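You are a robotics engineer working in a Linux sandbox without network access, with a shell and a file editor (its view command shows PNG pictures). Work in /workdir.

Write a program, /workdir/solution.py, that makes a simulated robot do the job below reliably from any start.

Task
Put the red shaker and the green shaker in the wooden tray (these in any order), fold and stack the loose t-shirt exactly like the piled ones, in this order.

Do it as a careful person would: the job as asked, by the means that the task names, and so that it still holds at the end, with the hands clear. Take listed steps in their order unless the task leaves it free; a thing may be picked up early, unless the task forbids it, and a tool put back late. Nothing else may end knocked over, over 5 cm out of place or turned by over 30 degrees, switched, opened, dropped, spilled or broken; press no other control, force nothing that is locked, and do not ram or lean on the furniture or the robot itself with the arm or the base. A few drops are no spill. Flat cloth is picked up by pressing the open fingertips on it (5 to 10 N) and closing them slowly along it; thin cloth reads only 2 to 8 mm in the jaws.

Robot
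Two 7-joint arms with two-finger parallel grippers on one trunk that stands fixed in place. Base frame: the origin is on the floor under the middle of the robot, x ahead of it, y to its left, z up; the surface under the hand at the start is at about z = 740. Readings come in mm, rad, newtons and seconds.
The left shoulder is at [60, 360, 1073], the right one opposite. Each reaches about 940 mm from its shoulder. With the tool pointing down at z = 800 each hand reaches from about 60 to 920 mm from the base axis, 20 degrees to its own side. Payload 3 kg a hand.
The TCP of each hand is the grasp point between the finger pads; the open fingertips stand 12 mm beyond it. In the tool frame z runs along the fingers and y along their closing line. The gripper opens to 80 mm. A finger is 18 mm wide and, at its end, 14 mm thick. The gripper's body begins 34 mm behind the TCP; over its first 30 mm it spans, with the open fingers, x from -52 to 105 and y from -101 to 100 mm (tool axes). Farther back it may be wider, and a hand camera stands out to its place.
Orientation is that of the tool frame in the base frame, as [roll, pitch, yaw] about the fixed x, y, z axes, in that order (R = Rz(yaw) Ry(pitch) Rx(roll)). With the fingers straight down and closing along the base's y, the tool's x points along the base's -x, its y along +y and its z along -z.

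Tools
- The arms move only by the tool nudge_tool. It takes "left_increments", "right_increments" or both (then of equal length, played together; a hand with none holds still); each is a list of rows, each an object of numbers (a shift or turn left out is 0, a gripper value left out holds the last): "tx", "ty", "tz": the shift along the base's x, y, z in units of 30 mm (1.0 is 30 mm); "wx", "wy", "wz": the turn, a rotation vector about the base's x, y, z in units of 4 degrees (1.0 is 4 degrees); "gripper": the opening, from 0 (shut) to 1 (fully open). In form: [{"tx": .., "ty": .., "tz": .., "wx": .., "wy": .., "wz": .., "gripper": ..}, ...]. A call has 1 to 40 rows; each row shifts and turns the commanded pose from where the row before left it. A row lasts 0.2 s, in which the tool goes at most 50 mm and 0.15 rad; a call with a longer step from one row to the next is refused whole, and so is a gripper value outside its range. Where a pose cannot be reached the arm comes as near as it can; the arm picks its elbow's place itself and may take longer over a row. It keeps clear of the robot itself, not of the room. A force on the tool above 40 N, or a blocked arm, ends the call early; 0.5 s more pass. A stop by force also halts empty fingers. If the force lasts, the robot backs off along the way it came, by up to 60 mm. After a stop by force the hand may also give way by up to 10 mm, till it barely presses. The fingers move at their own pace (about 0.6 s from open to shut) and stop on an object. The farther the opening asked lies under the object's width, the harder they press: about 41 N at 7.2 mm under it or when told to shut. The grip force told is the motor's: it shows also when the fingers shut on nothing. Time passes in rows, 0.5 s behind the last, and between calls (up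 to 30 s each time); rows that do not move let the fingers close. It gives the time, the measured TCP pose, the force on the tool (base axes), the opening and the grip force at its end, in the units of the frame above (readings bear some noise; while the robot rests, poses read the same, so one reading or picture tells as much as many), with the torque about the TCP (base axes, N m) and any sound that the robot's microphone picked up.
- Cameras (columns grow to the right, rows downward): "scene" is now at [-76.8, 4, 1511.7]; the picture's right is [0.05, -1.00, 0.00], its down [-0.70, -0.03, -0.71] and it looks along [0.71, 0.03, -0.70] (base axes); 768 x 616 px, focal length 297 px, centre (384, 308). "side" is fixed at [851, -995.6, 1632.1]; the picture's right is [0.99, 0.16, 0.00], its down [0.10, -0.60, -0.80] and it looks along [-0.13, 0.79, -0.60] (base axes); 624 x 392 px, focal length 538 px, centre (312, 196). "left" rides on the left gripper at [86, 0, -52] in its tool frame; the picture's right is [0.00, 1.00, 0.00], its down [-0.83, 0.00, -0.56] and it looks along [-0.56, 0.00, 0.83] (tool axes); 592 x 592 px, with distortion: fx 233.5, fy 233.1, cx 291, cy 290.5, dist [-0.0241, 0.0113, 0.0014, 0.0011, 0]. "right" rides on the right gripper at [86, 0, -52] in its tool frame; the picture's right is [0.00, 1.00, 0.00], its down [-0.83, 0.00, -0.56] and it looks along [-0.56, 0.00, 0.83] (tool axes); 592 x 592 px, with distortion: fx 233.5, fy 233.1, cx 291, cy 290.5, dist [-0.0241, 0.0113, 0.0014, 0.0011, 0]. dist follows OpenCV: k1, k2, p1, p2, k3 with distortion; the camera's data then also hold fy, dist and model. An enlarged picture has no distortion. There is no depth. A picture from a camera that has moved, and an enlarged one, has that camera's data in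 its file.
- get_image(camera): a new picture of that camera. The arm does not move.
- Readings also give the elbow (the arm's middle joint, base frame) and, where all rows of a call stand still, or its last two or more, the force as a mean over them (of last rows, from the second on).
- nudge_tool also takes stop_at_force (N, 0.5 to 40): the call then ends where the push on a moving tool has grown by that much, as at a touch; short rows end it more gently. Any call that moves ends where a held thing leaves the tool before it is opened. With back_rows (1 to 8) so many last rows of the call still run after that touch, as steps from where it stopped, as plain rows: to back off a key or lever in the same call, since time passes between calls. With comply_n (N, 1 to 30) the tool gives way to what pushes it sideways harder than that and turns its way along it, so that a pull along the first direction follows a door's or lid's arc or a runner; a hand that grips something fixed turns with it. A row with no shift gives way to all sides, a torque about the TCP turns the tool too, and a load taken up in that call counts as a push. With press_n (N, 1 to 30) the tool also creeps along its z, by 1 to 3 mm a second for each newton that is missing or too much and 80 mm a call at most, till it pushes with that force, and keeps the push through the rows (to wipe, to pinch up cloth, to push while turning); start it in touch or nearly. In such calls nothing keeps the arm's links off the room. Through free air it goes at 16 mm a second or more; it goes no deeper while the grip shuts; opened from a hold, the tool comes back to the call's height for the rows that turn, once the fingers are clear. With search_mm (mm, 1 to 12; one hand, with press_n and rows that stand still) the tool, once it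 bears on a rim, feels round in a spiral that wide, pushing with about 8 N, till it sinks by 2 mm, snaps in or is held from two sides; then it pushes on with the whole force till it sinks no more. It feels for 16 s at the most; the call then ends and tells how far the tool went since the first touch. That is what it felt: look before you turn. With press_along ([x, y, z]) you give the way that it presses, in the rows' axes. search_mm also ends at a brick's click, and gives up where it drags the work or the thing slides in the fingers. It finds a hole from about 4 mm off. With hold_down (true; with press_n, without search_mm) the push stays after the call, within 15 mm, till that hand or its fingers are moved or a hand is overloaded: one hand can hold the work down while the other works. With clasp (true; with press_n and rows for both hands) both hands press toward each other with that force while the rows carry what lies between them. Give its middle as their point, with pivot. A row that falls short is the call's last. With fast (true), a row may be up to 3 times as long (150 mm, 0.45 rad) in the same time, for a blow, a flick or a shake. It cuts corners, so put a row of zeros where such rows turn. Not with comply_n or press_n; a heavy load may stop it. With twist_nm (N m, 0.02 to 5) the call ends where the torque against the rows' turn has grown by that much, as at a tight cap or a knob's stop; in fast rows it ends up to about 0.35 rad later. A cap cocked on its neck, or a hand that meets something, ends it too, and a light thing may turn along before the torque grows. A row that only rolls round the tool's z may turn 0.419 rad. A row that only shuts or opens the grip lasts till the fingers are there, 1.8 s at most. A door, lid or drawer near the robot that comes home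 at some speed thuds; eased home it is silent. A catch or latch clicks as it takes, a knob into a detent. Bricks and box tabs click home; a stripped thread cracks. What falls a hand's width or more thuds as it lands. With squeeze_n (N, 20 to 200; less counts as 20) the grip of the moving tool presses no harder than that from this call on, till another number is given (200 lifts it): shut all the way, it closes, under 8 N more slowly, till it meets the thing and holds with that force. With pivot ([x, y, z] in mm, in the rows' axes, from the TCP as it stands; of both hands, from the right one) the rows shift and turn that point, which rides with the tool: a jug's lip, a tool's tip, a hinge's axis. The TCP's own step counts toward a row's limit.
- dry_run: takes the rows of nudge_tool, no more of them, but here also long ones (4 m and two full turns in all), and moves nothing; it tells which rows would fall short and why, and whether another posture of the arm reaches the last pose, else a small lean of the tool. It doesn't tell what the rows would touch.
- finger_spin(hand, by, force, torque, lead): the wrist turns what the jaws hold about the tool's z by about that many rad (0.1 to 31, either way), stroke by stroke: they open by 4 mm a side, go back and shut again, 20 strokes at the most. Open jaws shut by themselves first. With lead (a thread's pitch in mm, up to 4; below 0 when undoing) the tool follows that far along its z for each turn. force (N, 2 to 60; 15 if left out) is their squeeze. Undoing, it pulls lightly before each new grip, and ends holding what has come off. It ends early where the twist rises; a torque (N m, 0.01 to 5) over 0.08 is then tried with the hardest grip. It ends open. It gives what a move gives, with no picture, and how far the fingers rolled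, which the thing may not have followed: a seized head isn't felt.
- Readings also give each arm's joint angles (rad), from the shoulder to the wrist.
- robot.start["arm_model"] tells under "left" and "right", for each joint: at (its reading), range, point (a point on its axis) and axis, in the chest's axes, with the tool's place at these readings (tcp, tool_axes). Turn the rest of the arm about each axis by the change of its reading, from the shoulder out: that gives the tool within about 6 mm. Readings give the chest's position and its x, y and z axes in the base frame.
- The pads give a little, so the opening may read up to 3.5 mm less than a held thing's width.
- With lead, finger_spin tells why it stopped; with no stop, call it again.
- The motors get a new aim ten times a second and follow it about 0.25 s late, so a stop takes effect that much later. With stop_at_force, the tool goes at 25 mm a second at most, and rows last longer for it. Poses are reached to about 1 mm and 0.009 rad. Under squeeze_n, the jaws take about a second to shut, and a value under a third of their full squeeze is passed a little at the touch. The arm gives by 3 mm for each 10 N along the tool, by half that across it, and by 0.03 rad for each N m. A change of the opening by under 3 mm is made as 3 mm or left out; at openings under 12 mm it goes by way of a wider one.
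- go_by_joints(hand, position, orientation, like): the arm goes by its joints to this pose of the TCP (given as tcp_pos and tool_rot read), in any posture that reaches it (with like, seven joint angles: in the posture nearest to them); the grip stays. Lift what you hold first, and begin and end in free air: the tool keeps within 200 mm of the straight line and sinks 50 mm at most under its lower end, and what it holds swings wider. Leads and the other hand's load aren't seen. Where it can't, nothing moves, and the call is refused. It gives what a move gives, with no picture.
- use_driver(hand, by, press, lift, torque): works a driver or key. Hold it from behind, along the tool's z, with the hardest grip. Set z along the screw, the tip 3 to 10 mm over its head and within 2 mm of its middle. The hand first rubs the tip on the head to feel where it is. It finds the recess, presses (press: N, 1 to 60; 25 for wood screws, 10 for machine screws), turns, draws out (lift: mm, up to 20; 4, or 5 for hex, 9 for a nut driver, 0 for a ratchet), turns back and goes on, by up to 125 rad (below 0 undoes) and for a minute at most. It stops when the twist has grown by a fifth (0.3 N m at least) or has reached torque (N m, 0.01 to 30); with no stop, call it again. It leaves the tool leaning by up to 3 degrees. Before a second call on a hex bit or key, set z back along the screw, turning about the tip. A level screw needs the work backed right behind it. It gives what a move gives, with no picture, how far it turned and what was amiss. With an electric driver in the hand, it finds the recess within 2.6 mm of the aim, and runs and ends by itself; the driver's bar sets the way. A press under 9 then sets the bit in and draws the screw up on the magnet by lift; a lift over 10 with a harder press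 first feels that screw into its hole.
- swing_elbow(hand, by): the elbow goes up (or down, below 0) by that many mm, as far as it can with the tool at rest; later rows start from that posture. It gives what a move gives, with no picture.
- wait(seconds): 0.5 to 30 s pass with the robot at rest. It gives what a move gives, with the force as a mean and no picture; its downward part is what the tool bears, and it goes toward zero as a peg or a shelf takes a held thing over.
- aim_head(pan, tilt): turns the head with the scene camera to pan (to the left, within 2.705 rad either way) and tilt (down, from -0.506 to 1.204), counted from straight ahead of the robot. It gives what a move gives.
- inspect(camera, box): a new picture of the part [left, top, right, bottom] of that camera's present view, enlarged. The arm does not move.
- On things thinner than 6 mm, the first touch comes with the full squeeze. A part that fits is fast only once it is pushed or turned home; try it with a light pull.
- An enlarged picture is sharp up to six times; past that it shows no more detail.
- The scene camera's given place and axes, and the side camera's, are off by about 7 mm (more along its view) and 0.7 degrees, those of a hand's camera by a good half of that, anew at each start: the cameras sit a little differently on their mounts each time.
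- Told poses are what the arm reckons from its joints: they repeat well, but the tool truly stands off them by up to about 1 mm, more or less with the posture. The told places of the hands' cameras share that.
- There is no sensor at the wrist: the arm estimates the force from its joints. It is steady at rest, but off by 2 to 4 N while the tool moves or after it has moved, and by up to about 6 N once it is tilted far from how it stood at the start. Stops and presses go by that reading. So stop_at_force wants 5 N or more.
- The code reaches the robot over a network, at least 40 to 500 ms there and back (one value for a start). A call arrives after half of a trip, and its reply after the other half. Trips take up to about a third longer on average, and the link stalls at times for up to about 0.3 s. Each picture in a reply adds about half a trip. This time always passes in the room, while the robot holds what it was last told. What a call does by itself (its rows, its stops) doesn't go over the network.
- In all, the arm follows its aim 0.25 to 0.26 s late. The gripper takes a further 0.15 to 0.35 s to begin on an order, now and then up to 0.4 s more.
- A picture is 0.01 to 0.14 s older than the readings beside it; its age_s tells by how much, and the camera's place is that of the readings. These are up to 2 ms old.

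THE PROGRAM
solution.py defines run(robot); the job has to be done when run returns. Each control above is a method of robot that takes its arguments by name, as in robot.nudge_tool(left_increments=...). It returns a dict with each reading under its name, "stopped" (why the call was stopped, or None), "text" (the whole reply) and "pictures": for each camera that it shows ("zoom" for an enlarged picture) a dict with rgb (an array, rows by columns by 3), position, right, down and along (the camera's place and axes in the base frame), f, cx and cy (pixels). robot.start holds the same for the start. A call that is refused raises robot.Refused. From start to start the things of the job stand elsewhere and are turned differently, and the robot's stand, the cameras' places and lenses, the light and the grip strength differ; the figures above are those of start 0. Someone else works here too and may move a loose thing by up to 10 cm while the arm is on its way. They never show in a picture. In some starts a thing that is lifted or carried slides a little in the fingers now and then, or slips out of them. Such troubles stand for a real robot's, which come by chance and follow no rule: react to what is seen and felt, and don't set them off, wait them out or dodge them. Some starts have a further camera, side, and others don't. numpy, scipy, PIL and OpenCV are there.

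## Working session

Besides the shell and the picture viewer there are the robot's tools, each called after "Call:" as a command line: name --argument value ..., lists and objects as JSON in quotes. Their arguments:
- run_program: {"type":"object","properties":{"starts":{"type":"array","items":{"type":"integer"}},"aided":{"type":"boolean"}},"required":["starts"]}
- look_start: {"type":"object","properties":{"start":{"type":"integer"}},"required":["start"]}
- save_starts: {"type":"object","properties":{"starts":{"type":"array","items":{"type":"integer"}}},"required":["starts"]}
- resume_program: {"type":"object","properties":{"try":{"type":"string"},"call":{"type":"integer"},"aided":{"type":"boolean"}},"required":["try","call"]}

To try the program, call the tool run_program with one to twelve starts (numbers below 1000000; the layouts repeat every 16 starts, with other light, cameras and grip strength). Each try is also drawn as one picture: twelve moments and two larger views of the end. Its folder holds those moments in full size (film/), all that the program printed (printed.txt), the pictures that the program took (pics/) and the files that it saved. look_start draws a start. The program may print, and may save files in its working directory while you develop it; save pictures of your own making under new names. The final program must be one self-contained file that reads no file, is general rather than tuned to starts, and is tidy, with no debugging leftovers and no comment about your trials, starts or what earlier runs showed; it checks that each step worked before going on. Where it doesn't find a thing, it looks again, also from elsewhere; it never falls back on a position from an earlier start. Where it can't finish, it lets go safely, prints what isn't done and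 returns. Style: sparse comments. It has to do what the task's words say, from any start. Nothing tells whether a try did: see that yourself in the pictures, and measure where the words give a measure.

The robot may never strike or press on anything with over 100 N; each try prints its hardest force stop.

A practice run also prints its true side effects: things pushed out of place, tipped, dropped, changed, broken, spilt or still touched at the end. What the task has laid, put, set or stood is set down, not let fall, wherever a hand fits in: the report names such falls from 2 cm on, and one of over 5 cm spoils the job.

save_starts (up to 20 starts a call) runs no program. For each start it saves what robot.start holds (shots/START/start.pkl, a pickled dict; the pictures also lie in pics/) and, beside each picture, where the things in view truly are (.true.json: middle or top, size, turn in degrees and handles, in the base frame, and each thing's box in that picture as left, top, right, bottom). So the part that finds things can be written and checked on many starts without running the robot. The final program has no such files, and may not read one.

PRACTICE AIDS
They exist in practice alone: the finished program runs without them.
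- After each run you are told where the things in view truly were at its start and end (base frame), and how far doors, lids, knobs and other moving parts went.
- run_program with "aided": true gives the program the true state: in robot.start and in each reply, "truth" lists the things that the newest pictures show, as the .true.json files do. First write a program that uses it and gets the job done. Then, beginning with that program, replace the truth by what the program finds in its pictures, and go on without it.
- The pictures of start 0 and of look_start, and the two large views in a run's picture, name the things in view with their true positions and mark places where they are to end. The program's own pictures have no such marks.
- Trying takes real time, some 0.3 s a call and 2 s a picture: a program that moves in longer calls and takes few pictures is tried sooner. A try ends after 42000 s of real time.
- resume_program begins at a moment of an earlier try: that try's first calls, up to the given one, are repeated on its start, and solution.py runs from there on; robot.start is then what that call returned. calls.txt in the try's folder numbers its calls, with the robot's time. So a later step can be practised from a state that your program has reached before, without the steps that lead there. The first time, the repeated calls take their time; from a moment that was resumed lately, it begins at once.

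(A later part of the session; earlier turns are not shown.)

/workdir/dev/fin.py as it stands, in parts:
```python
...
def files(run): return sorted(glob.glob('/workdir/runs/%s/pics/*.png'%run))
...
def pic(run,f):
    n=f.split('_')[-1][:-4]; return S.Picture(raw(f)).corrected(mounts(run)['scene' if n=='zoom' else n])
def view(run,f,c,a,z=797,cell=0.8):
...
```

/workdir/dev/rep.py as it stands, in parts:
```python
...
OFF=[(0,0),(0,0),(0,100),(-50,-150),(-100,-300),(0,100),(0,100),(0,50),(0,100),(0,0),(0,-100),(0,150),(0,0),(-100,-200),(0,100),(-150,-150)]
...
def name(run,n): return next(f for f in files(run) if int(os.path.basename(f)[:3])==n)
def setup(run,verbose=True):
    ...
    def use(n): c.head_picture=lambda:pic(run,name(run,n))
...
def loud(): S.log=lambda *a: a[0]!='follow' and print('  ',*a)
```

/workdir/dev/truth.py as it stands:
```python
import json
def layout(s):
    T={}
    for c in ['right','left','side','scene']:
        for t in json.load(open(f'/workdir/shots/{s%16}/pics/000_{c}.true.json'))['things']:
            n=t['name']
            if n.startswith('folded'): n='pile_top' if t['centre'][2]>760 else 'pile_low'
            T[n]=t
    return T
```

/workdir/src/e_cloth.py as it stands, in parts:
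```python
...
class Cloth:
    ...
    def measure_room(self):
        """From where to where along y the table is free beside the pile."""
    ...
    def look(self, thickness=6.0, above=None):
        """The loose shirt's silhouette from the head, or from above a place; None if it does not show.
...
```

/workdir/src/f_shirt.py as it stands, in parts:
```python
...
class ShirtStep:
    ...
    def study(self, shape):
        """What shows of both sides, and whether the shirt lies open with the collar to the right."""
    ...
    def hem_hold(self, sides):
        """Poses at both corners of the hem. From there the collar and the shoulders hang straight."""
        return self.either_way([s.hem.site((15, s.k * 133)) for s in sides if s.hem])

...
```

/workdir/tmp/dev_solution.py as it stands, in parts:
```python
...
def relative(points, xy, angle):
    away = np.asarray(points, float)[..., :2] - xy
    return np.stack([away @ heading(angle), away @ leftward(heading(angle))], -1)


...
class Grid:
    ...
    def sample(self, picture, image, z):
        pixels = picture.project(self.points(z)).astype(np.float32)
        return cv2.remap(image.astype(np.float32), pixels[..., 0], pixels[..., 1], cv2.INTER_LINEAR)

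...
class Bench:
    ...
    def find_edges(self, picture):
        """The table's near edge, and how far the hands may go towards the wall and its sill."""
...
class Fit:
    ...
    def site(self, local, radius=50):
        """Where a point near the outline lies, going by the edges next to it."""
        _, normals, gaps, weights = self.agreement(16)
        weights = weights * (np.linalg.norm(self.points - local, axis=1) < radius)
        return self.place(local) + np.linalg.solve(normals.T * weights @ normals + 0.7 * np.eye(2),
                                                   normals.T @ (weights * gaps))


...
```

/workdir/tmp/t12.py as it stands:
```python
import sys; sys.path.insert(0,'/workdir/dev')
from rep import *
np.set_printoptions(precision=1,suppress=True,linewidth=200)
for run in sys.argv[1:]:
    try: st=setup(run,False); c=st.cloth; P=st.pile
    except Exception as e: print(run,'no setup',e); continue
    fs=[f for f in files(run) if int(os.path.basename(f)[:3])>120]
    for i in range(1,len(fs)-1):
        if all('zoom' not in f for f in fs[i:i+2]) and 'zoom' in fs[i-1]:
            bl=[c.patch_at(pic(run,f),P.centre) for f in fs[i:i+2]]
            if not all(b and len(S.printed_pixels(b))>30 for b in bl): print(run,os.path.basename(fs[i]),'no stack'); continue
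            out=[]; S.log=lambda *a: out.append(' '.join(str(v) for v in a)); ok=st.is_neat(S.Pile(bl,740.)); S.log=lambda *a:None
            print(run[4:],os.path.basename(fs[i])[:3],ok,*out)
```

```bash
cd /workdir; cmp solution.py tmp/final_023.py && echo same; (python dev/fin.py 10 025_start{123,113,206,207,208,209,210,211,213,214} > tmp/o1.txt 2>&1; cp tmp/m.png tmp/m_fin.png) ; cat tmp/o1.txt; cat dev/seq2.py; for s in 205 212; do ls runs/025_start$s/pics | grep png | tr '\n' ' ' | sed 's/.png//g'; echo; done
```

```text
same
025_start123 beyond pile: left 0 right 7 collar end 3 fold end -2
025_start113 beyond pile: left 3 right 3 collar end 7 fold end -2
025_start206 beyond pile: left 8 right 0 collar end 3 fold end -8
025_start207 beyond pile: left 3 right 2 collar end 8 fold end -6
025_start208 beyond pile: left 19 right -5 collar end 5 fold end -7
025_start209 beyond pile: left 2 right 10 collar end 8 fold end -10
025_start210 beyond pile: left -0 right 17 collar end 2 fold end -2
025_start211 beyond pile: left 7 right -1 collar end 8 fold end -8
025_start213 beyond pile: left 2 right 11 collar end 8 fold end -6
025_start214 beyond pile: left 6 right -5 collar end 7 fold end -4
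import sys; sys.path.insert(0,'/workdir/dev')
from fin import *
OFF=[(0,0),(0,0),(0,100),(-50,-150),(-100,-300),(0,100),(0,100),(0,50),(0,100),(0,0),(0,-100),(0,150),(0,0),(-100,-200),(0,100),(-150,-150)]
run,lo,hi,cols,cell=sys.argv[1],int(sys.argv[2]),int(sys.argv[3]),int(sys.argv[4]),float(sys.argv[5])
off=np.array(OFF[int(run.split('start')[1])%16]); ims=[]
for f in files(run):
    n=int(os.path.basename(f)[:3])
    if not(lo<=n<=hi and 'zoom' in f): continue
    p=pic(run,f)
    u,v=np.meshgrid(np.arange(980,400,-cell),np.arange(520,-380,-cell),indexing='ij')
    q=p.project(np.dstack([u+off[0],v+off[1],0*u+743])).astype(np.float32)
    im=cv2.remap(p.rgb[...,::-1].copy(),q[...,0],q[...,1],cv2.INTER_LINEAR)
    if (im.sum(2)==0).mean()>0.3: im=cv2.resize(p.rgb[...,::-1],im.shape[1::-1],interpolation=cv2.INTER_AREA)
    cv2.putText(im,str(n),(3,14),0,0.5,(0,0,255),2); ims.append(im)
while len(ims)%cols: ims.append(ims[0]*0)
cv2.imwrite('/workdir/tmp/m.png',np.vstack([np.hstack(ims[i:i+cols]) for i in range(0,len(ims),cols)]))
000_left 000_right 000_scene 000_side 002_zoom 005_scene 006_zoom 009_left 010_right 012_left 014_right 016_left 017_right 020_left 021_right 034_zoom 037_right 039_right 046_right 055_zoom 058_right 060_right 067_right 076_zoom 079_right 085_right 087_zoom 088_zoom 092_left 104_zoom 118_zoom 132_zoom 147_zoom 156_zoom 162_zoom 171_right 173_zoom 189_right 193_right 207_zoom 211_left 221_zoom 233_zoom 243_zoom 246_right 259_zoom 269_zoom 281_zoom 284_left 294_zoom 306_zoom 309_left 319_zoom 331_zoom 334_left 344_zoom 355_zoom 359_left 368_zoom 380_zoom 389_zoom 401_zoom 413_zoom 426_zoom 434_zoom 439_zoom 453_right 457_right 471_zoom 474_left 483_zoom 486_left 499_zoom 502_left 
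000_left 000_right 000_scene 000_side 002_zoom 005_scene 006_zoom 008_left 009_right 012_left 013_right 015_left 016_right 019_left 020_right 032_zoom 035_right 037_right 044_right 053_zoom 055_right 058_right 064_right 073_zoom 078_right 083_right 085_zoom 086_zoom 090_left 101_zoom 116_zoom 130_zoom 141_zoom 154_zoom 165_zoom 178_zoom 188_zoom 200_zoom 204_left 214_zoom 226_zoom 236_zoom 248_zoom 261_zoom 271_zoom 283_zoom 292_zoom 304_zoom 308_left 317_zoom 329_zoom 367_zoom 388_zoom 397_zoom 409_zoom 419_zoom 430_zoom 433_left 443_zoom 455_zoom 468_zoom 491_zoom 502_zoom 507_zoom 516_zoom 
```

View /workdir/tmp/m_fin.png

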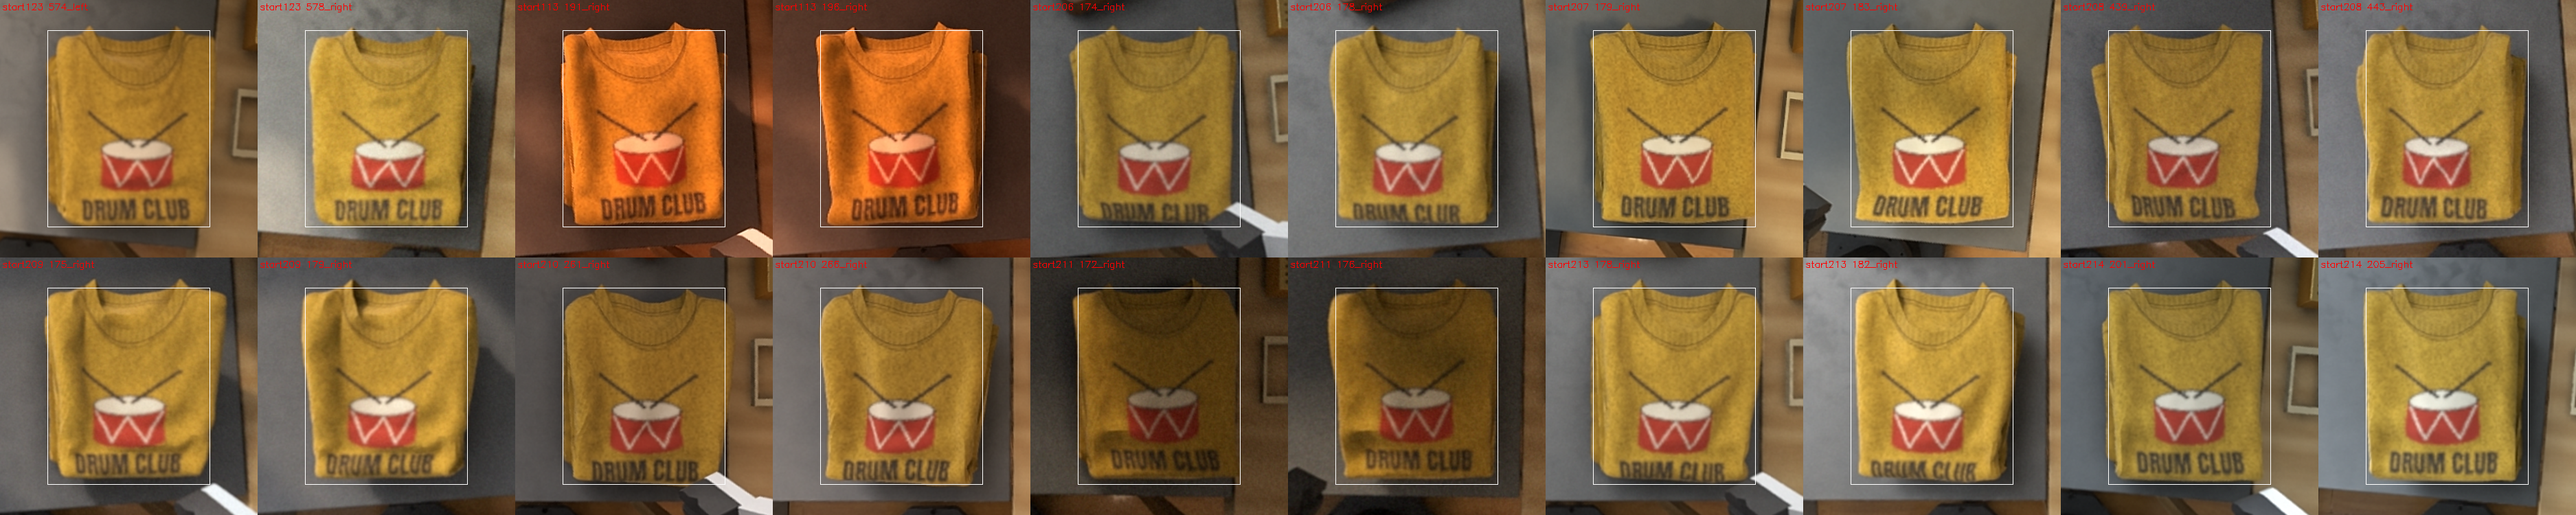

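Call:
save_starts --starts '[1020]'

```text
shots/1020: start.pkl, pics/000_scene.true.json, pics/000_right.true.json, pics/000_left.true.json, pics/000_side.true.json
```

```bash
cd /workdir; (python dev/seq2.py 025_start212 80 600 7 2.8; cp tmp/m.png tmp/m_212.png; python dev/seq2.py 025_start205 80 600 7 2.8; cp tmp/m.png tmp/m_205.png) ; cat > tmp/t15.py <<'P'
import sys; sys.path.insert(0,'/workdir/dev')
from fin import *
rows=[]
for run in ('025_start208','025_start210'):
    T=layout(int(run.split('start')[1])%16)['pile_top']; c,a=np.array(T['centre'][:2]),math.radians(T['yaw']+90)
    fs=[f for f in files(run) if f.endswith(('right.png','left.png'))]
    ims=[view(run,f,c,a,z=790,cell=0.55)[0] for f in fs[-2:]]
    for f in fs[-2:]:
        print(run,os.path.basename(f),'camera',S.relative(pic(run,f).origin,c,a).round(),[ (z,(view(run,f,c,a,z=z,cell=5)[1][:,1].max()-94.5).round(1),(-view(run,f,c,a,z=z,cell=5)[1][:,1].min()-94.5).round(1)) for z in (770,785,797)])
    f=[f for f in files(run) if 'zoom' in f][-1]; ims.append(view(run,f,c,a,z=790,cell=0.55)[0]); rows.append(np.hstack(ims))
cv2.imwrite('tmp/m2.png',np.vstack(rows))
P
python tmp/t15.py; python tmp/t12.py 025_start208 025_start210 025_start123 025_start205
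```

```text
025_start208 439_right.png camera [-42. 110.] [(770, np.float64(18.8), np.float64(5.0)), (785, np.float64(18.7), np.float64(-4.0)), (797, np.float64(18.6), np.float64(-11.2))]
025_start208 443_right.png camera [ -27. -109.] [(770, np.float64(27.5), np.float64(-6.4)), (785, np.float64(17.6), np.float64(-5.5)), (797, np.float64(9.6), np.float64(-4.7))]
025_start210 261_right.png camera [-38. 105.] [(770, np.float64(-1.4), np.float64(27.9)), (785, np.float64(-0.9), np.float64(18.4)), (797, np.float64(-0.5), np.float64(10.8))]
025_start210 266_right.png camera [ -40. -115.] [(770, np.float64(16.0), np.float64(16.4)), (785, np.float64(6.5), np.float64(16.6)), (797, np.float64(-1.1), np.float64(16.7))]
start208 251 False per view [26.6  8.7 26.7  1.9] stack [11.2  4.5] 0.10 height 27.0 mark [11.5 10.8] sides [26.6  1.9] ends [31.6  5.6]
start208 439 True per view [21.7  0.2 17.2  2.2] stack [3.4 4.5] 0.02 height 26.0 mark [8.9 6.4] sides [17.2  0.2] ends [13.3  8.5]
start210 261 True per view [ 5.8 19.2 10.1 20.3] stack [ 1.8 -3.1] -0.03 height 27.0 mark [ 2.7 -0.8] sides [ 5.8 19.2] ends [10.9 10.3]
025_start123 184_left.png no stack
025_start123 223_left.png no stack
start123 340 False per view [ 43.3 -32.9   6.3  32. ] stack [  4.1 -18.3] -0.01 height -22.0 mark [  1.9 -29.2] sides [  6.3 -32.9] ends [-6.6 -2. ]
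025_start123 376_left.png no stack
025_start123 398_left.png no stack
025_start123 459_left.png no stack
025_start123 493_left.png no stack
start123 559 False per view [ 42.3 -30.2   6.3  14.7] stack [  6.3 -15.4] -0.01 height -16.0 mark [  1.5 -21.7] sides [  6.3 -30.2] ends [-6.9 -1.9]
start205 189 False per view [46.8 -7.4 41.1 -6.2] stack [ 6.1 22. ] 0.02 height 33.0 mark [ 8.8 19.2] sides [41.1 -7.4] ends [16.5  7.8]
start205 453 False per view [41.4 -1.8 49.   0.5] stack [ 4.1 24. ] 0.01 height 32.0 mark [ 3.9 28.1] sides [41.4 -1.8] ends [13.6  7.7]
```

View /workdir/tmp/m2.png

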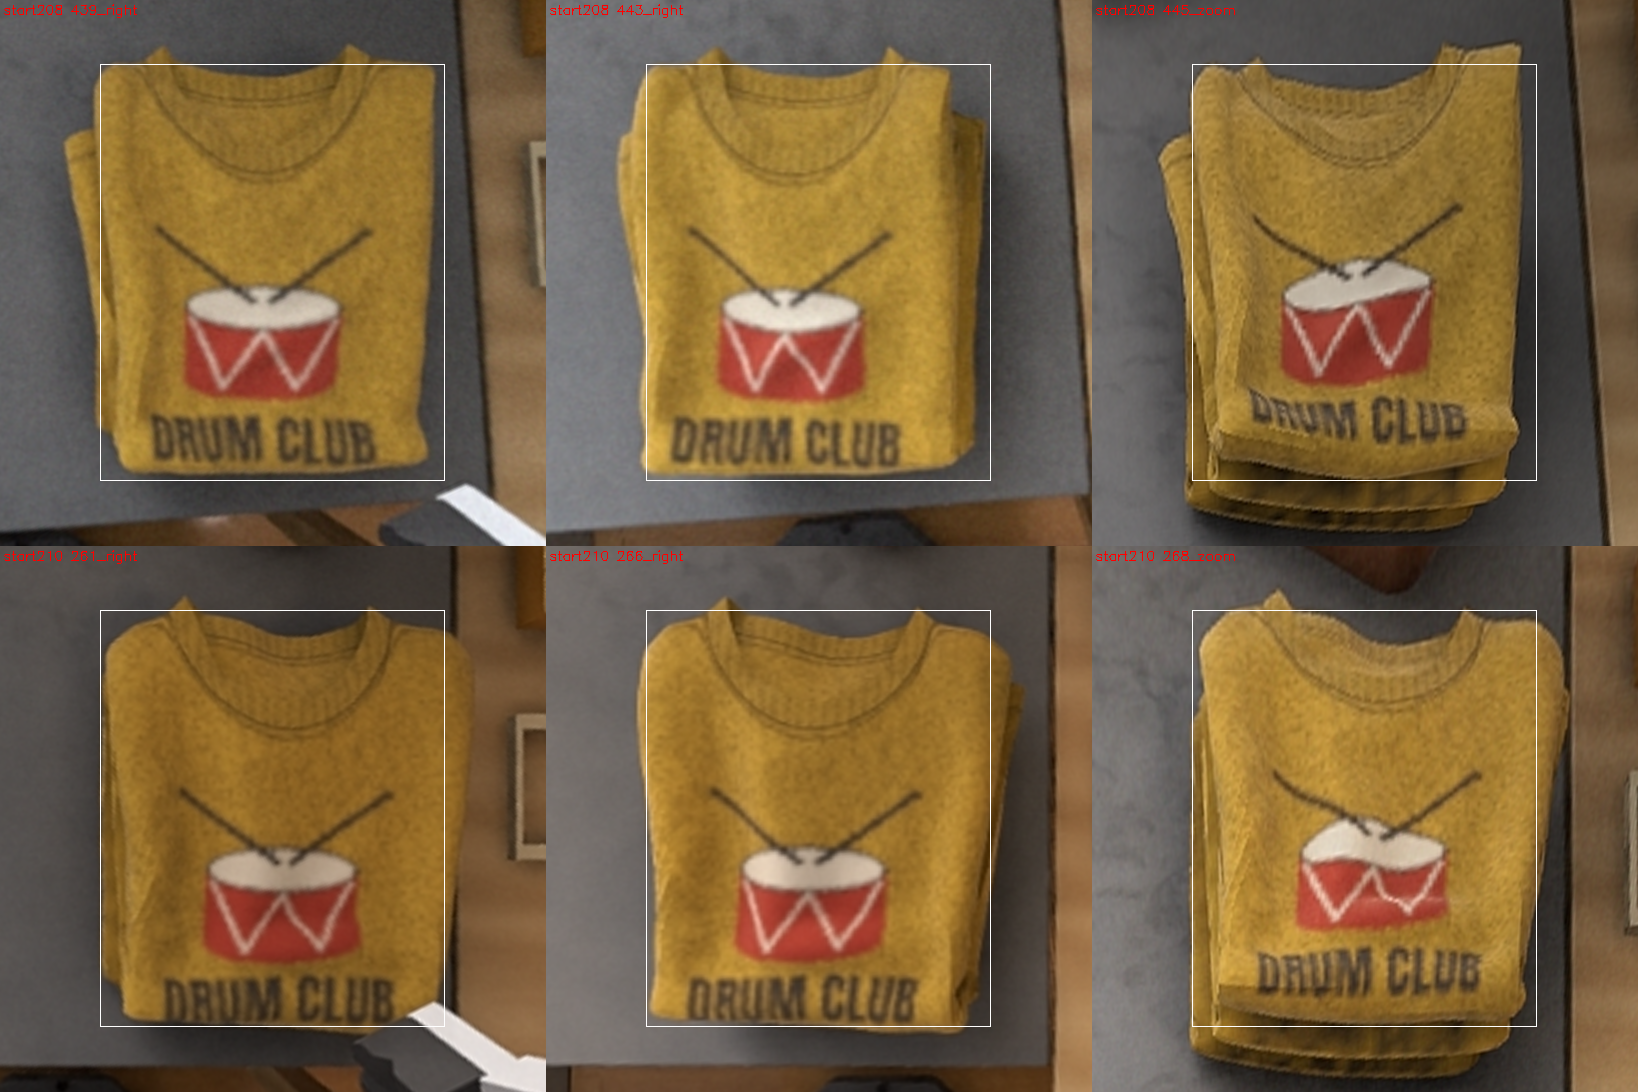

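View /workdir/tmp/m_212.png

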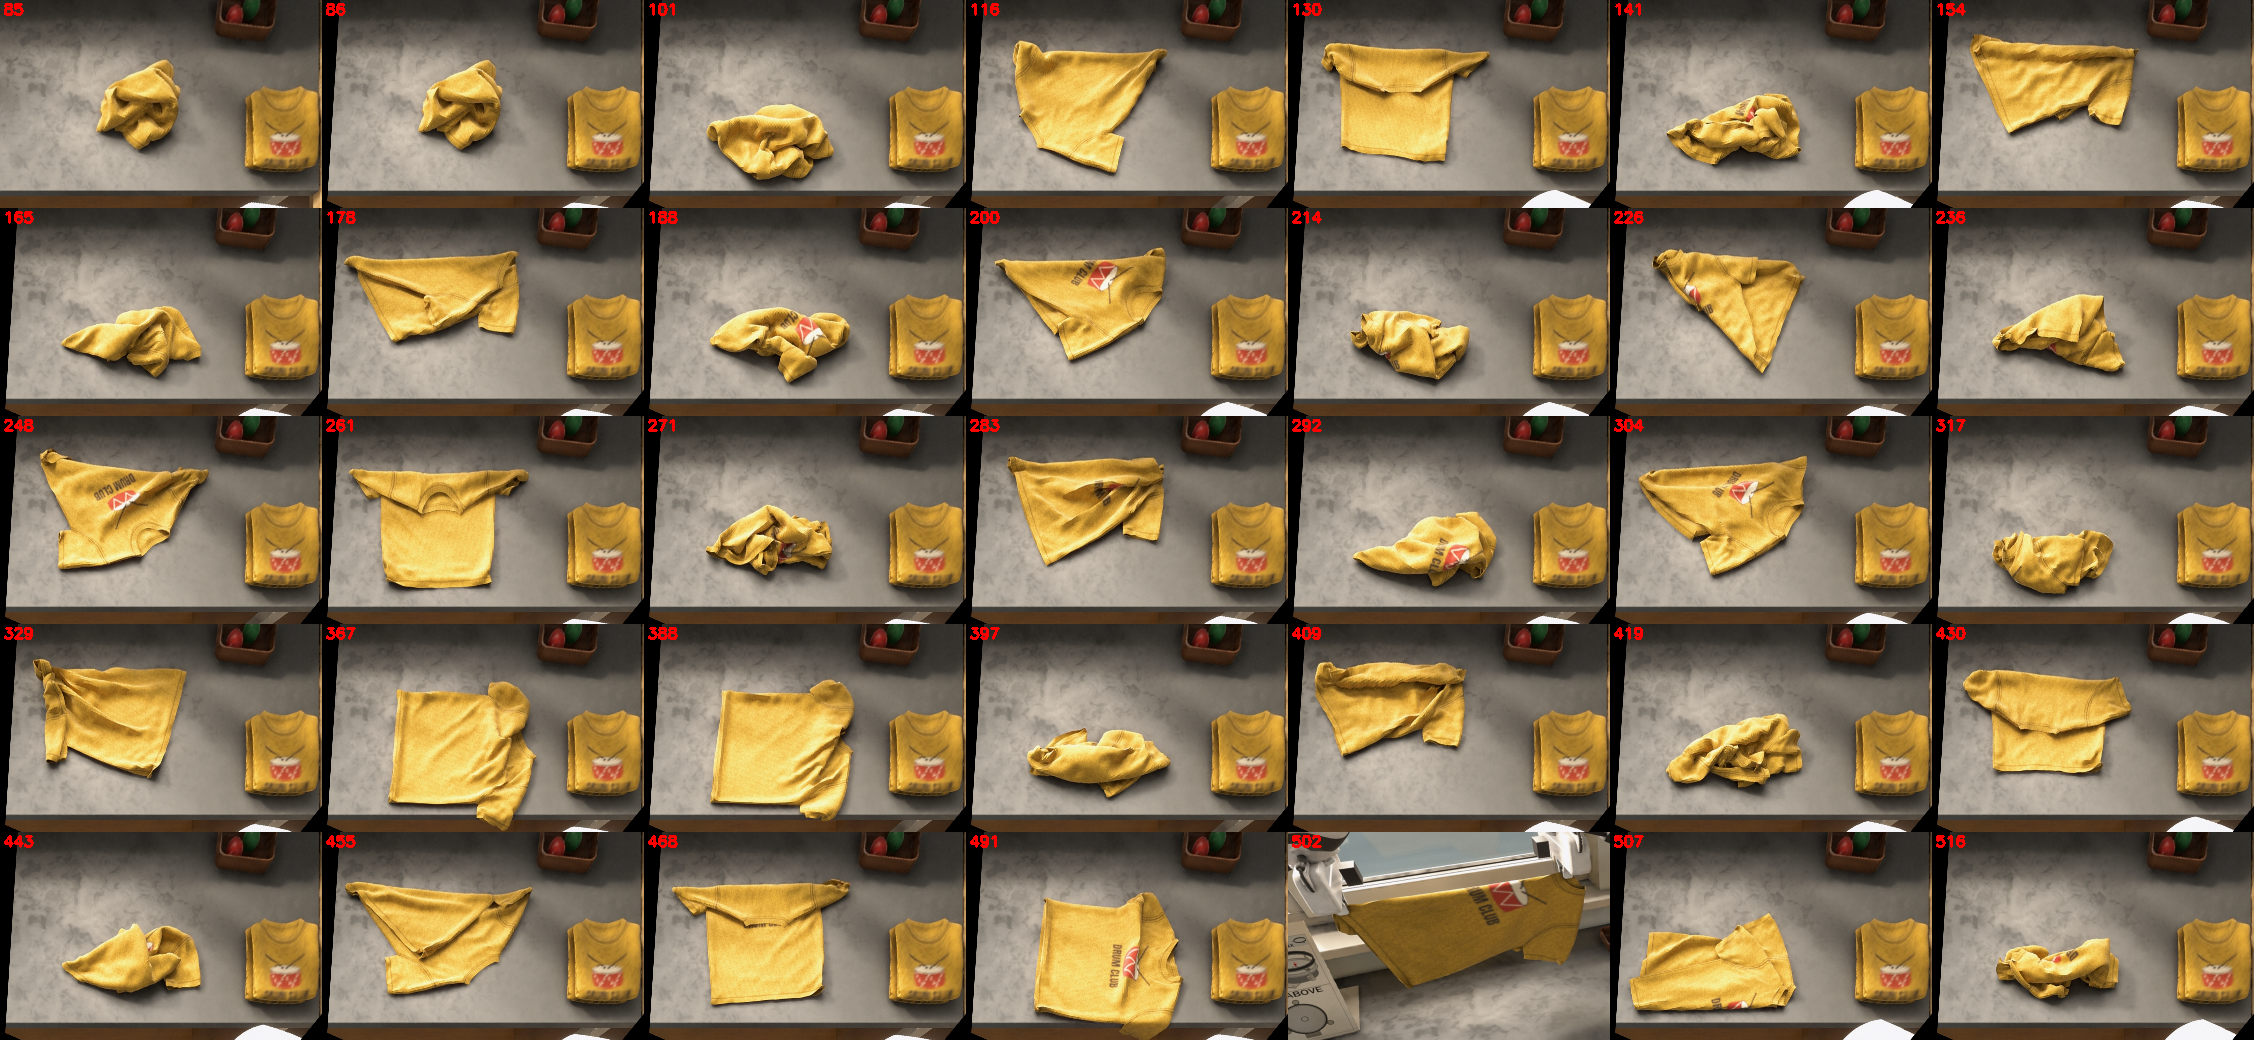

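View /workdir/tmp/m_205.png

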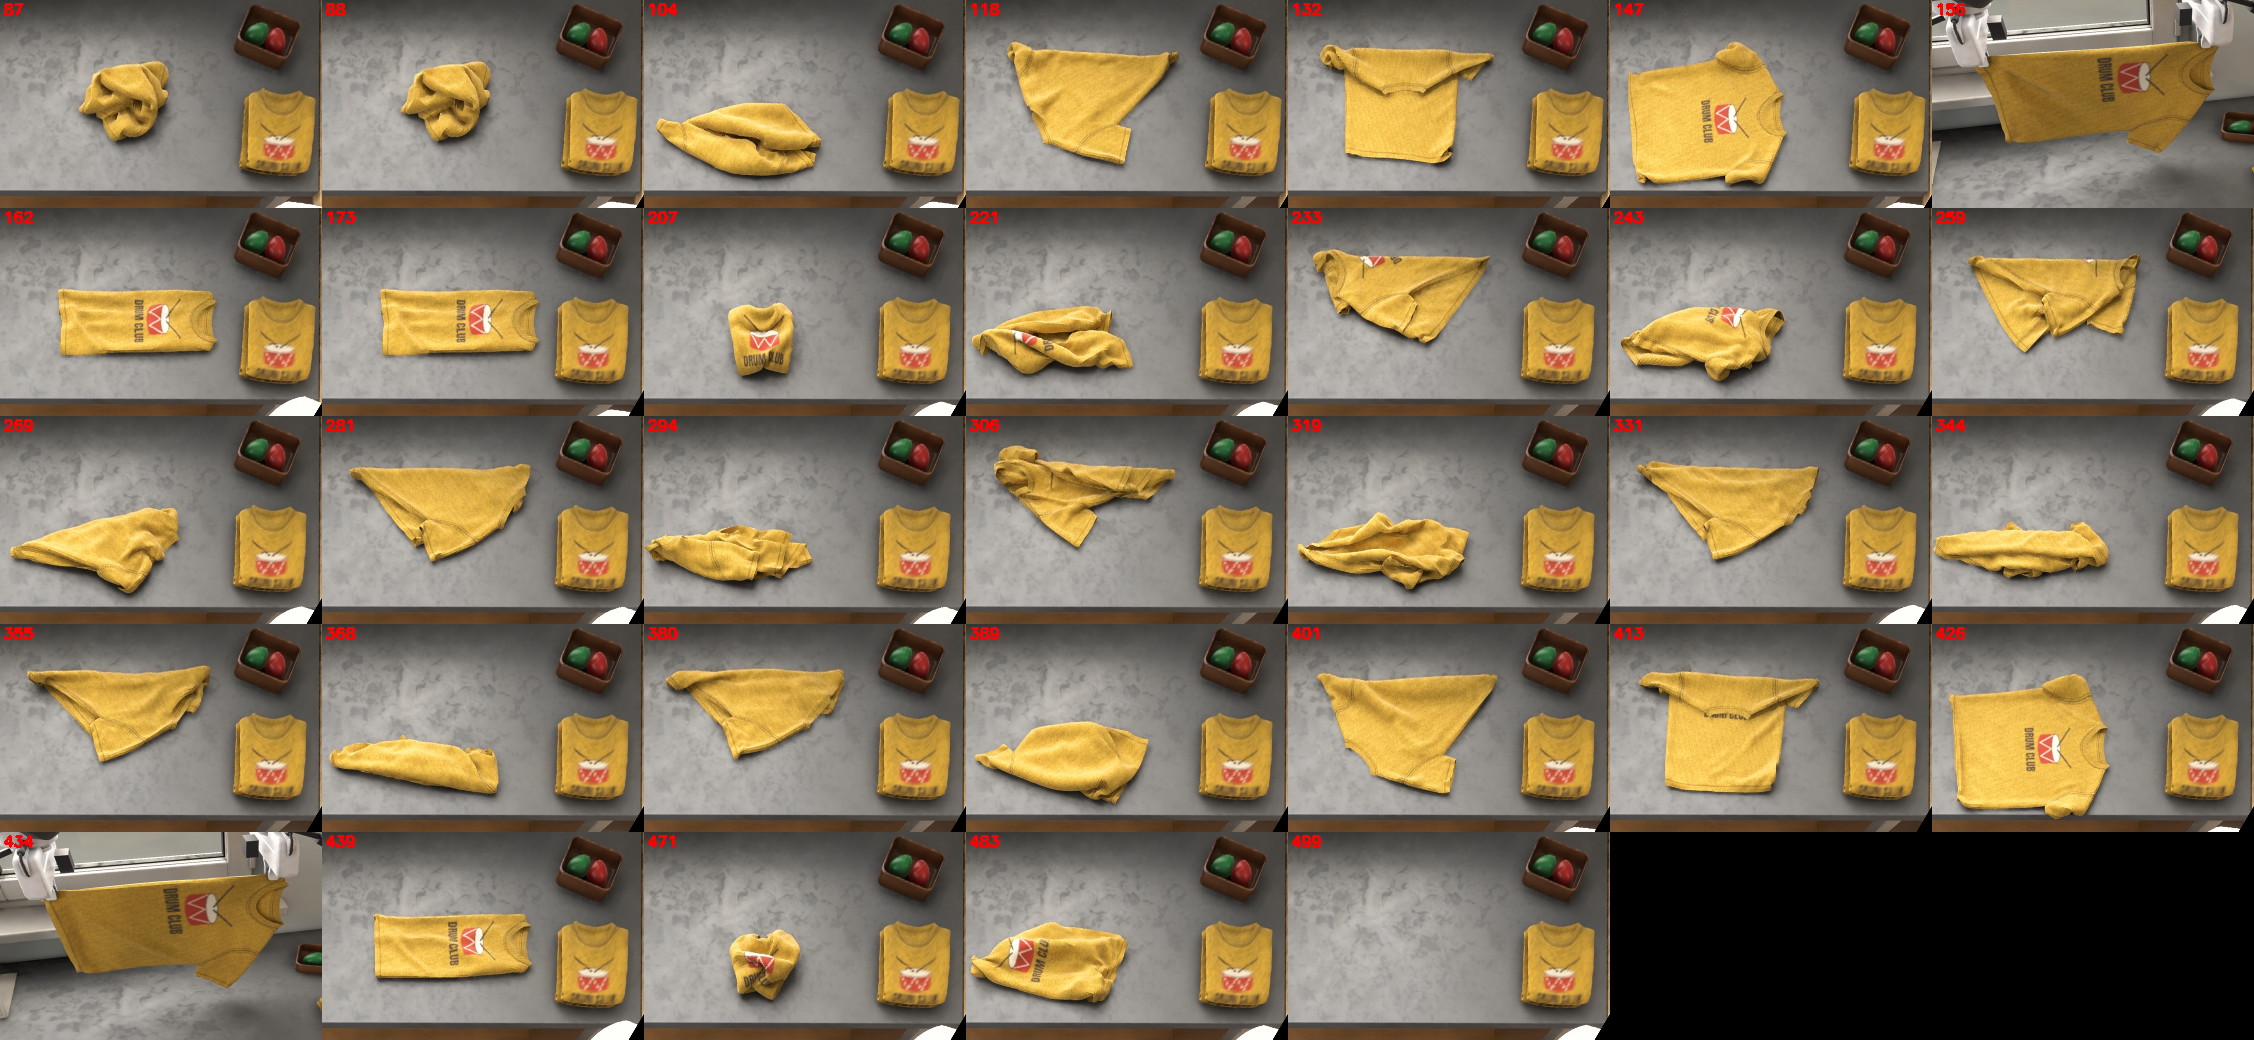

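```bash
cd /workdir; cat > tmp/t16.py <<'P'
import sys; sys.path.insert(0,'/workdir/dev')
from rep import *
np.set_printoptions(precision=2,suppress=True,linewidth=200)
run='025_start212'; st=setup(run); c=st.cloth
b=st.bench; ov=pic(run,name(run,85)); b.middle=(np.array([506,-555.])+[580,-176])/2; b.overview=lambda left=520:ov
try:
    b.find_edges(pic(run,name(run,6))); print('front',b.front,'back',b.back)
    print('room',c.measure_room()); c.left=c.measure_room()[1]
except Exception as e: print('room failed',e)
loud()
for n in (130,261,430,468):
    print('---',n); st.use(n); c.from_above=lambda xy:pic(run,name(run,n)); sh=c.look(); sides,opened=st.study(sh)
    sites=[s.hem.site((15,s.k*133)) for s in sides if s.hem]; print('  hem sites',sites,'hold',st.hem_hold(sides))
P
python tmp/t16.py & tail -32 runs/025_start205/calls.txt | tr '\n' ';'; ls runs/025_start205/film; wait; python - <<'P'
import cv2,glob,numpy as np
fs=['/workdir/runs/025_start205/pics/%s.png'%n for n in ('483_zoom','486_left','499_zoom','502_left')]+sorted(glob.glob('/workdir/runs/025_start205/film/*'))[-2:]
ims=[cv2.resize(cv2.imread(f),(600,480)) for f in fs]
cv2.imwrite('/workdir/tmp/m2.png',np.vstack([np.hstack(ims[:3]),np.hstack(ims[3:])]))
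P
```

```text
413 1252.7 s go_by_joints;414 1254.6 s nudge_tool;415 1255.1 s get_image;416 1257.3 s go_by_joints;417 1259.0 s nudge_tool;418 1261.6 s nudge_tool;419 1263.8 s nudge_tool;420 1270.2 s nudge_tool;421 1278.5 s nudge_tool;422 1281.8 s nudge_tool;423 1285.3 s nudge_tool;424 1285.9 s inspect;425 1291.2 s go_by_joints;426 1292.8 s nudge_tool;427 1293.2 s get_image;428 1297.7 s go_by_joints;429 1300.1 s go_by_joints;430 1302.7 s go_by_joints;431 1305.1 s nudge_tool;432 1307.3 s nudge_tool;433 1310.7 s nudge_tool;434 1314.0 s nudge_tool;435 1317.0 s nudge_tool;436 1321.0 s nudge_tool;437 1323.4 s nudge_tool;438 1328.2 s nudge_tool;439 1328.6 s inspect;440 1334.6 s go_by_joints;441 1336.4 s nudge_tool;442 1336.8 s get_image;443 1342.5 s nudge_tool;444 1344.4 s go_by_joints;00_0s.png
01_37s.png
02_87s.png
03_130s.png
04_207s.png
05_294s.png
06_466s.png
07_645s.png
08_795s.png
09_942s.png
10_1171s.png
11_1345s.png
025_start212 pile [ 502.08 -554.03] -0.009 [99.49 89.09] 37.0 mark [-54.86  -0.36] ['078_right.png', '083_right.png']
front 346.3256142796328 back 878.0
room (np.float64(-464.27980622730513), np.float64(137.5))
--- 130
   glare 0
   fit any score 938 origin [443.68 -68.93] angle -4 matched 0.57 area 100
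   side 1 hem 1 False collar 0.00 0.00 shoulder 0 None
   side -1 hem 1 False collar 0.00 0.00 shoulder 0 None
  hem sites [array([475.77,  49.65]), array([ 443.46, -195.29])] hold None
--- 261
   glare 0
   fit any score 952 origin [406.22 -96.51] angle -2 matched 0.58 area 108
   side 1 hem 0 False collar 0.00 0.00 shoulder 0 None
   side -1 hem 1 False collar 0.00 0.00 shoulder 0 None
  hem sites [array([ 421.09, -227.19])] hold None
--- 430
   glare 0
   fit any score 612 origin [392.05 -90.68] angle 355 matched 0.37 area 96
   side 1 hem 0 False collar 0.60 0.59 shoulder 0 None
   side -1 hem 0 False collar 0.33 0.75 shoulder 0 None
  hem sites [] hold None
--- 468
   glare 0
   fit any score 1003 origin [ 409.97 -124.51] angle 2 matched 0.61 area 112
   side 1 hem 1 False collar 0.00 0.00 shoulder 0 None
   side -1 hem 1 False collar 0.00 0.00 shoulder 0 None
  hem sites [array([413.84,   9.4 ]), array([ 438.64, -256.2 ])] hold {'left': array([413.79,   9.99, 752.48,  -1.48,   0.  ,  -0.05]), 'right': array([ 438.7 , -256.8 ,  752.48,    1.66,   -0.  ,    0.05])}
```

View /workdir/tmp/m2.png

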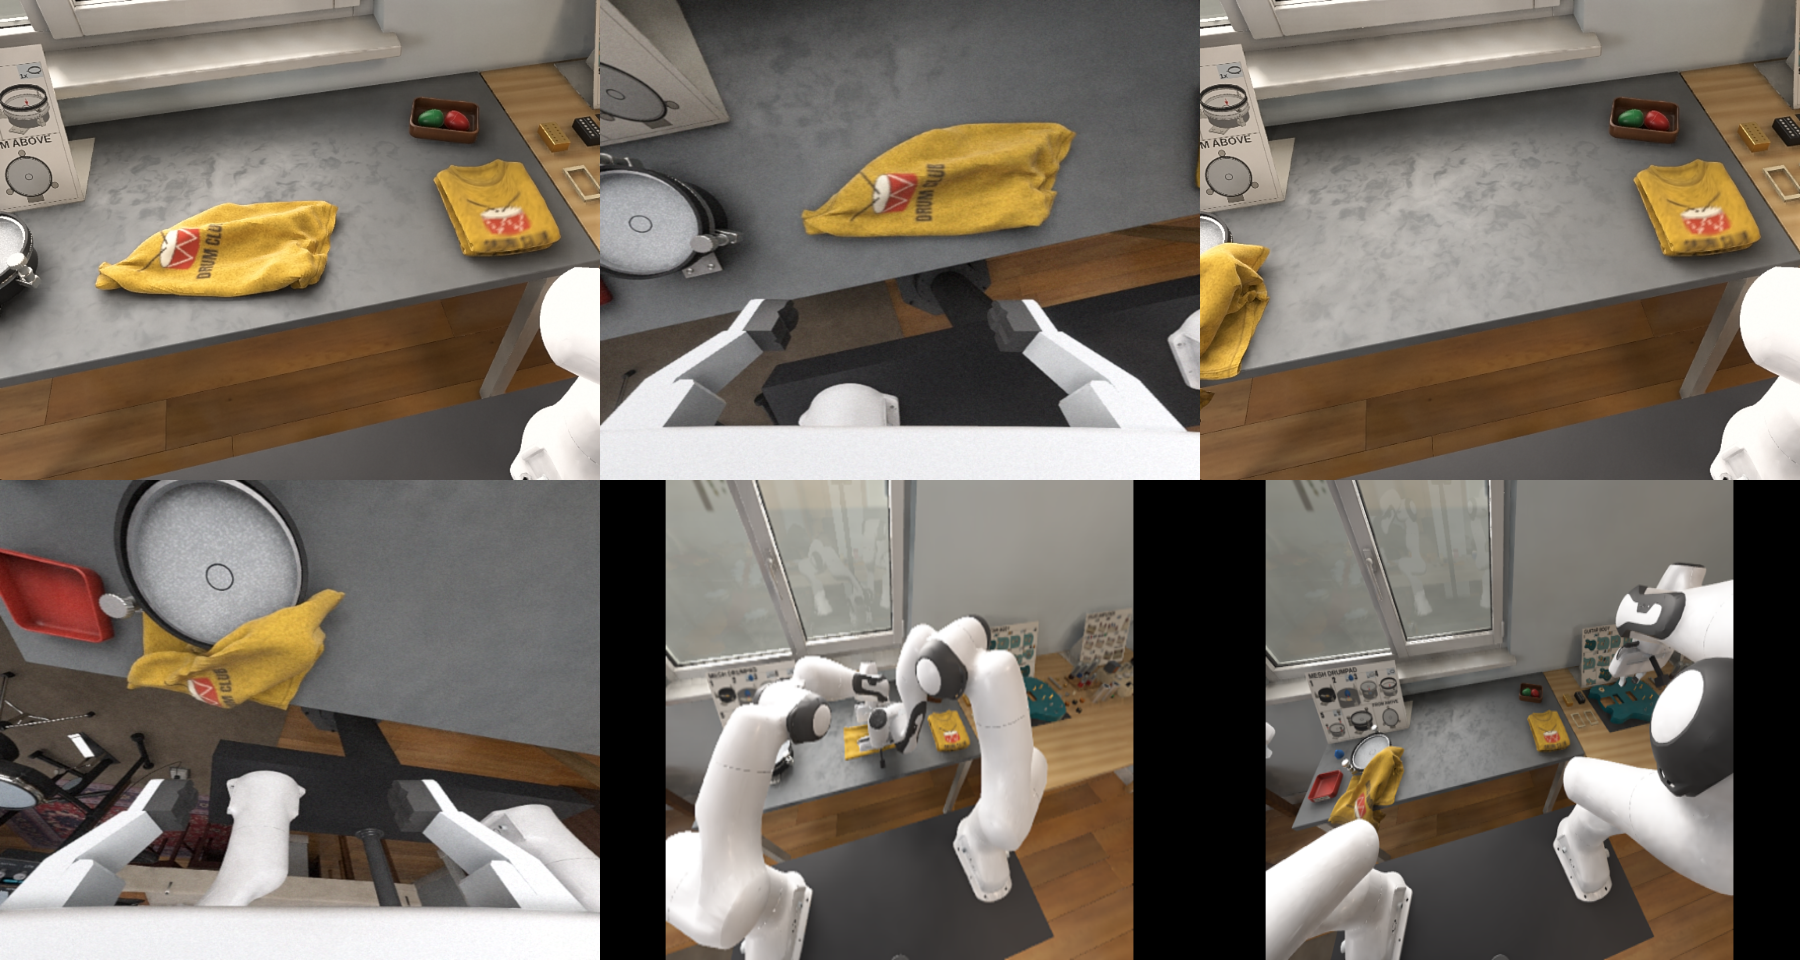

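```bash
cd /workdir; cat > tmp/t17.py <<'P'
import sys; sys.path.insert(0,'/workdir/dev')
from rep import *
np.set_printoptions(precision=2,suppress=True,linewidth=200)
ims=[]
for run in sys.argv[2:]:
    try: st=setup(run,False)
    except Exception as e: print(run,'no setup'); continue
    c,b=st.cloth,st.bench; k=int(run.split('start')[1])%16; T=layout(k)
    fs=[f for f in files(run) if not os.path.basename(f).startswith('000')][11:]
    f=next(fs[i+2] for i in range(len(fs)-3) if all('zoom' not in g for g in fs[i:i+2]) and all('zoom' in g for g in fs[i+2:i+4]))
    ov=pic(run,f); b.middle=(np.array(T['pile_top']['centre'][:2])+T['yellow t-shirt']['centre'][:2])/2; b.overview=lambda left=520:ov
    r,l=c.measure_room(); g=b.grid
    a_,b_=(g.sample(ov,v,740) for v in (ov.warm,ov.blueless)); z=(g.xy[...,0]>b.front+40)&(g.xy[...,0]<b.front+320)&(abs(g.xy[...,1]-OFF[k][1]-500)<50)
    print(run,'left-off %.0f room %.0f'%(l-OFF[k][1],l-r),'tint there',np.percentile(np.hypot(a_,b_)[z],[50,90,99]))
    if l-OFF[k][1]<540 and len(ims)<4:
        im=np.dstack([g.sample(ov,ov.rgb[...,j],740) for j in (2,1,0)]).astype(np.uint8); m=im.copy(); m[~b.bare]//=3; m[...,2][np.hypot(a_,b_)>0.17]=255; ims.append(np.hstack([im[::-1,::-1],m[::-1,::-1]]))
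if ims: cv2.imwrite(sys.argv[1],np.vstack(ims))
P
python tmp/t17.py tmp/m2.png 025_start{212,205,206,207,208,209,210,211,213,214,123,113} > tmp/o1.txt 2>&1 & python tmp/t17.py tmp/m3.png 022_start{112,114,115,116,118,120,121,125,127,132} 021_start{100,104,105} > tmp/o2.txt 2>&1; wait; cat tmp/o1.txt tmp/o2.txt; python dev/seq2.py 025_start208 80 450 7 3.4; cp tmp/m.png tmp/m_208.png
```

```text
025_start212 left-off 438 room 602 tint there [0.02 0.02 0.03]
025_start205 left-off 582 room 734 tint there [0.02 0.03 0.03]
025_start206 left-off 582 room 723 tint there [0.03 0.03 0.04]
025_start207 left-off 593 room 750 tint there [0.06 0.06 0.07]
025_start208 left-off 584 room 716 tint there [0.03 0.03 0.04]
025_start209 left-off 586 room 700 tint there [0.03 0.04 0.04]
025_start210 left-off 588 room 746 tint there [0.05 0.05 0.06]
025_start211 left-off 588 room 750 tint there [0.05 0.06 0.06]
025_start213 left-off 586 room 734 tint there [0.03 0.04 0.04]
025_start214 left-off 588 room 747 tint there [0.03 0.03 0.04]
025_start123 left-off 590 room 750 tint there [0.06 0.07 0.07]
025_start113 left-off 592 room 705 tint there [0.02 0.02 0.03]
022_start112 left-off 578 room 710 tint there [0.05 0.06 0.06]
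022_start114 left-off 588 room 744 tint there [0.03 0.03 0.04]
022_start115 left-off 586 room 750 tint there [0.02 0.03 0.03]
022_start116 left-off 584 room 749 tint there [0.02 0.03 0.03]
022_start118 left-off 589 room 750 tint there [0.03 0.04 0.04]
022_start120 left-off 590 room 734 tint there [0.03 0.03 0.04]
022_start121 left-off 598 room 731 tint there [0.04 0.05 0.05]
022_start125 left-off 570 room 720 tint there [0.02 0.03 0.04]
022_start127 left-off 590 room 745 tint there [0.01 0.01 0.02]
022_start132 left-off 585 room 750 tint there [0.02 0.02 0.02]
021_start100 left-off 585 room 750 tint there [0.02 0.02 0.03]
021_start104 left-off 586 room 730 tint there [0.05 0.05 0.05]
021_start105 left-off 598 room 731 tint there [0.07 0.07 0.08]
```

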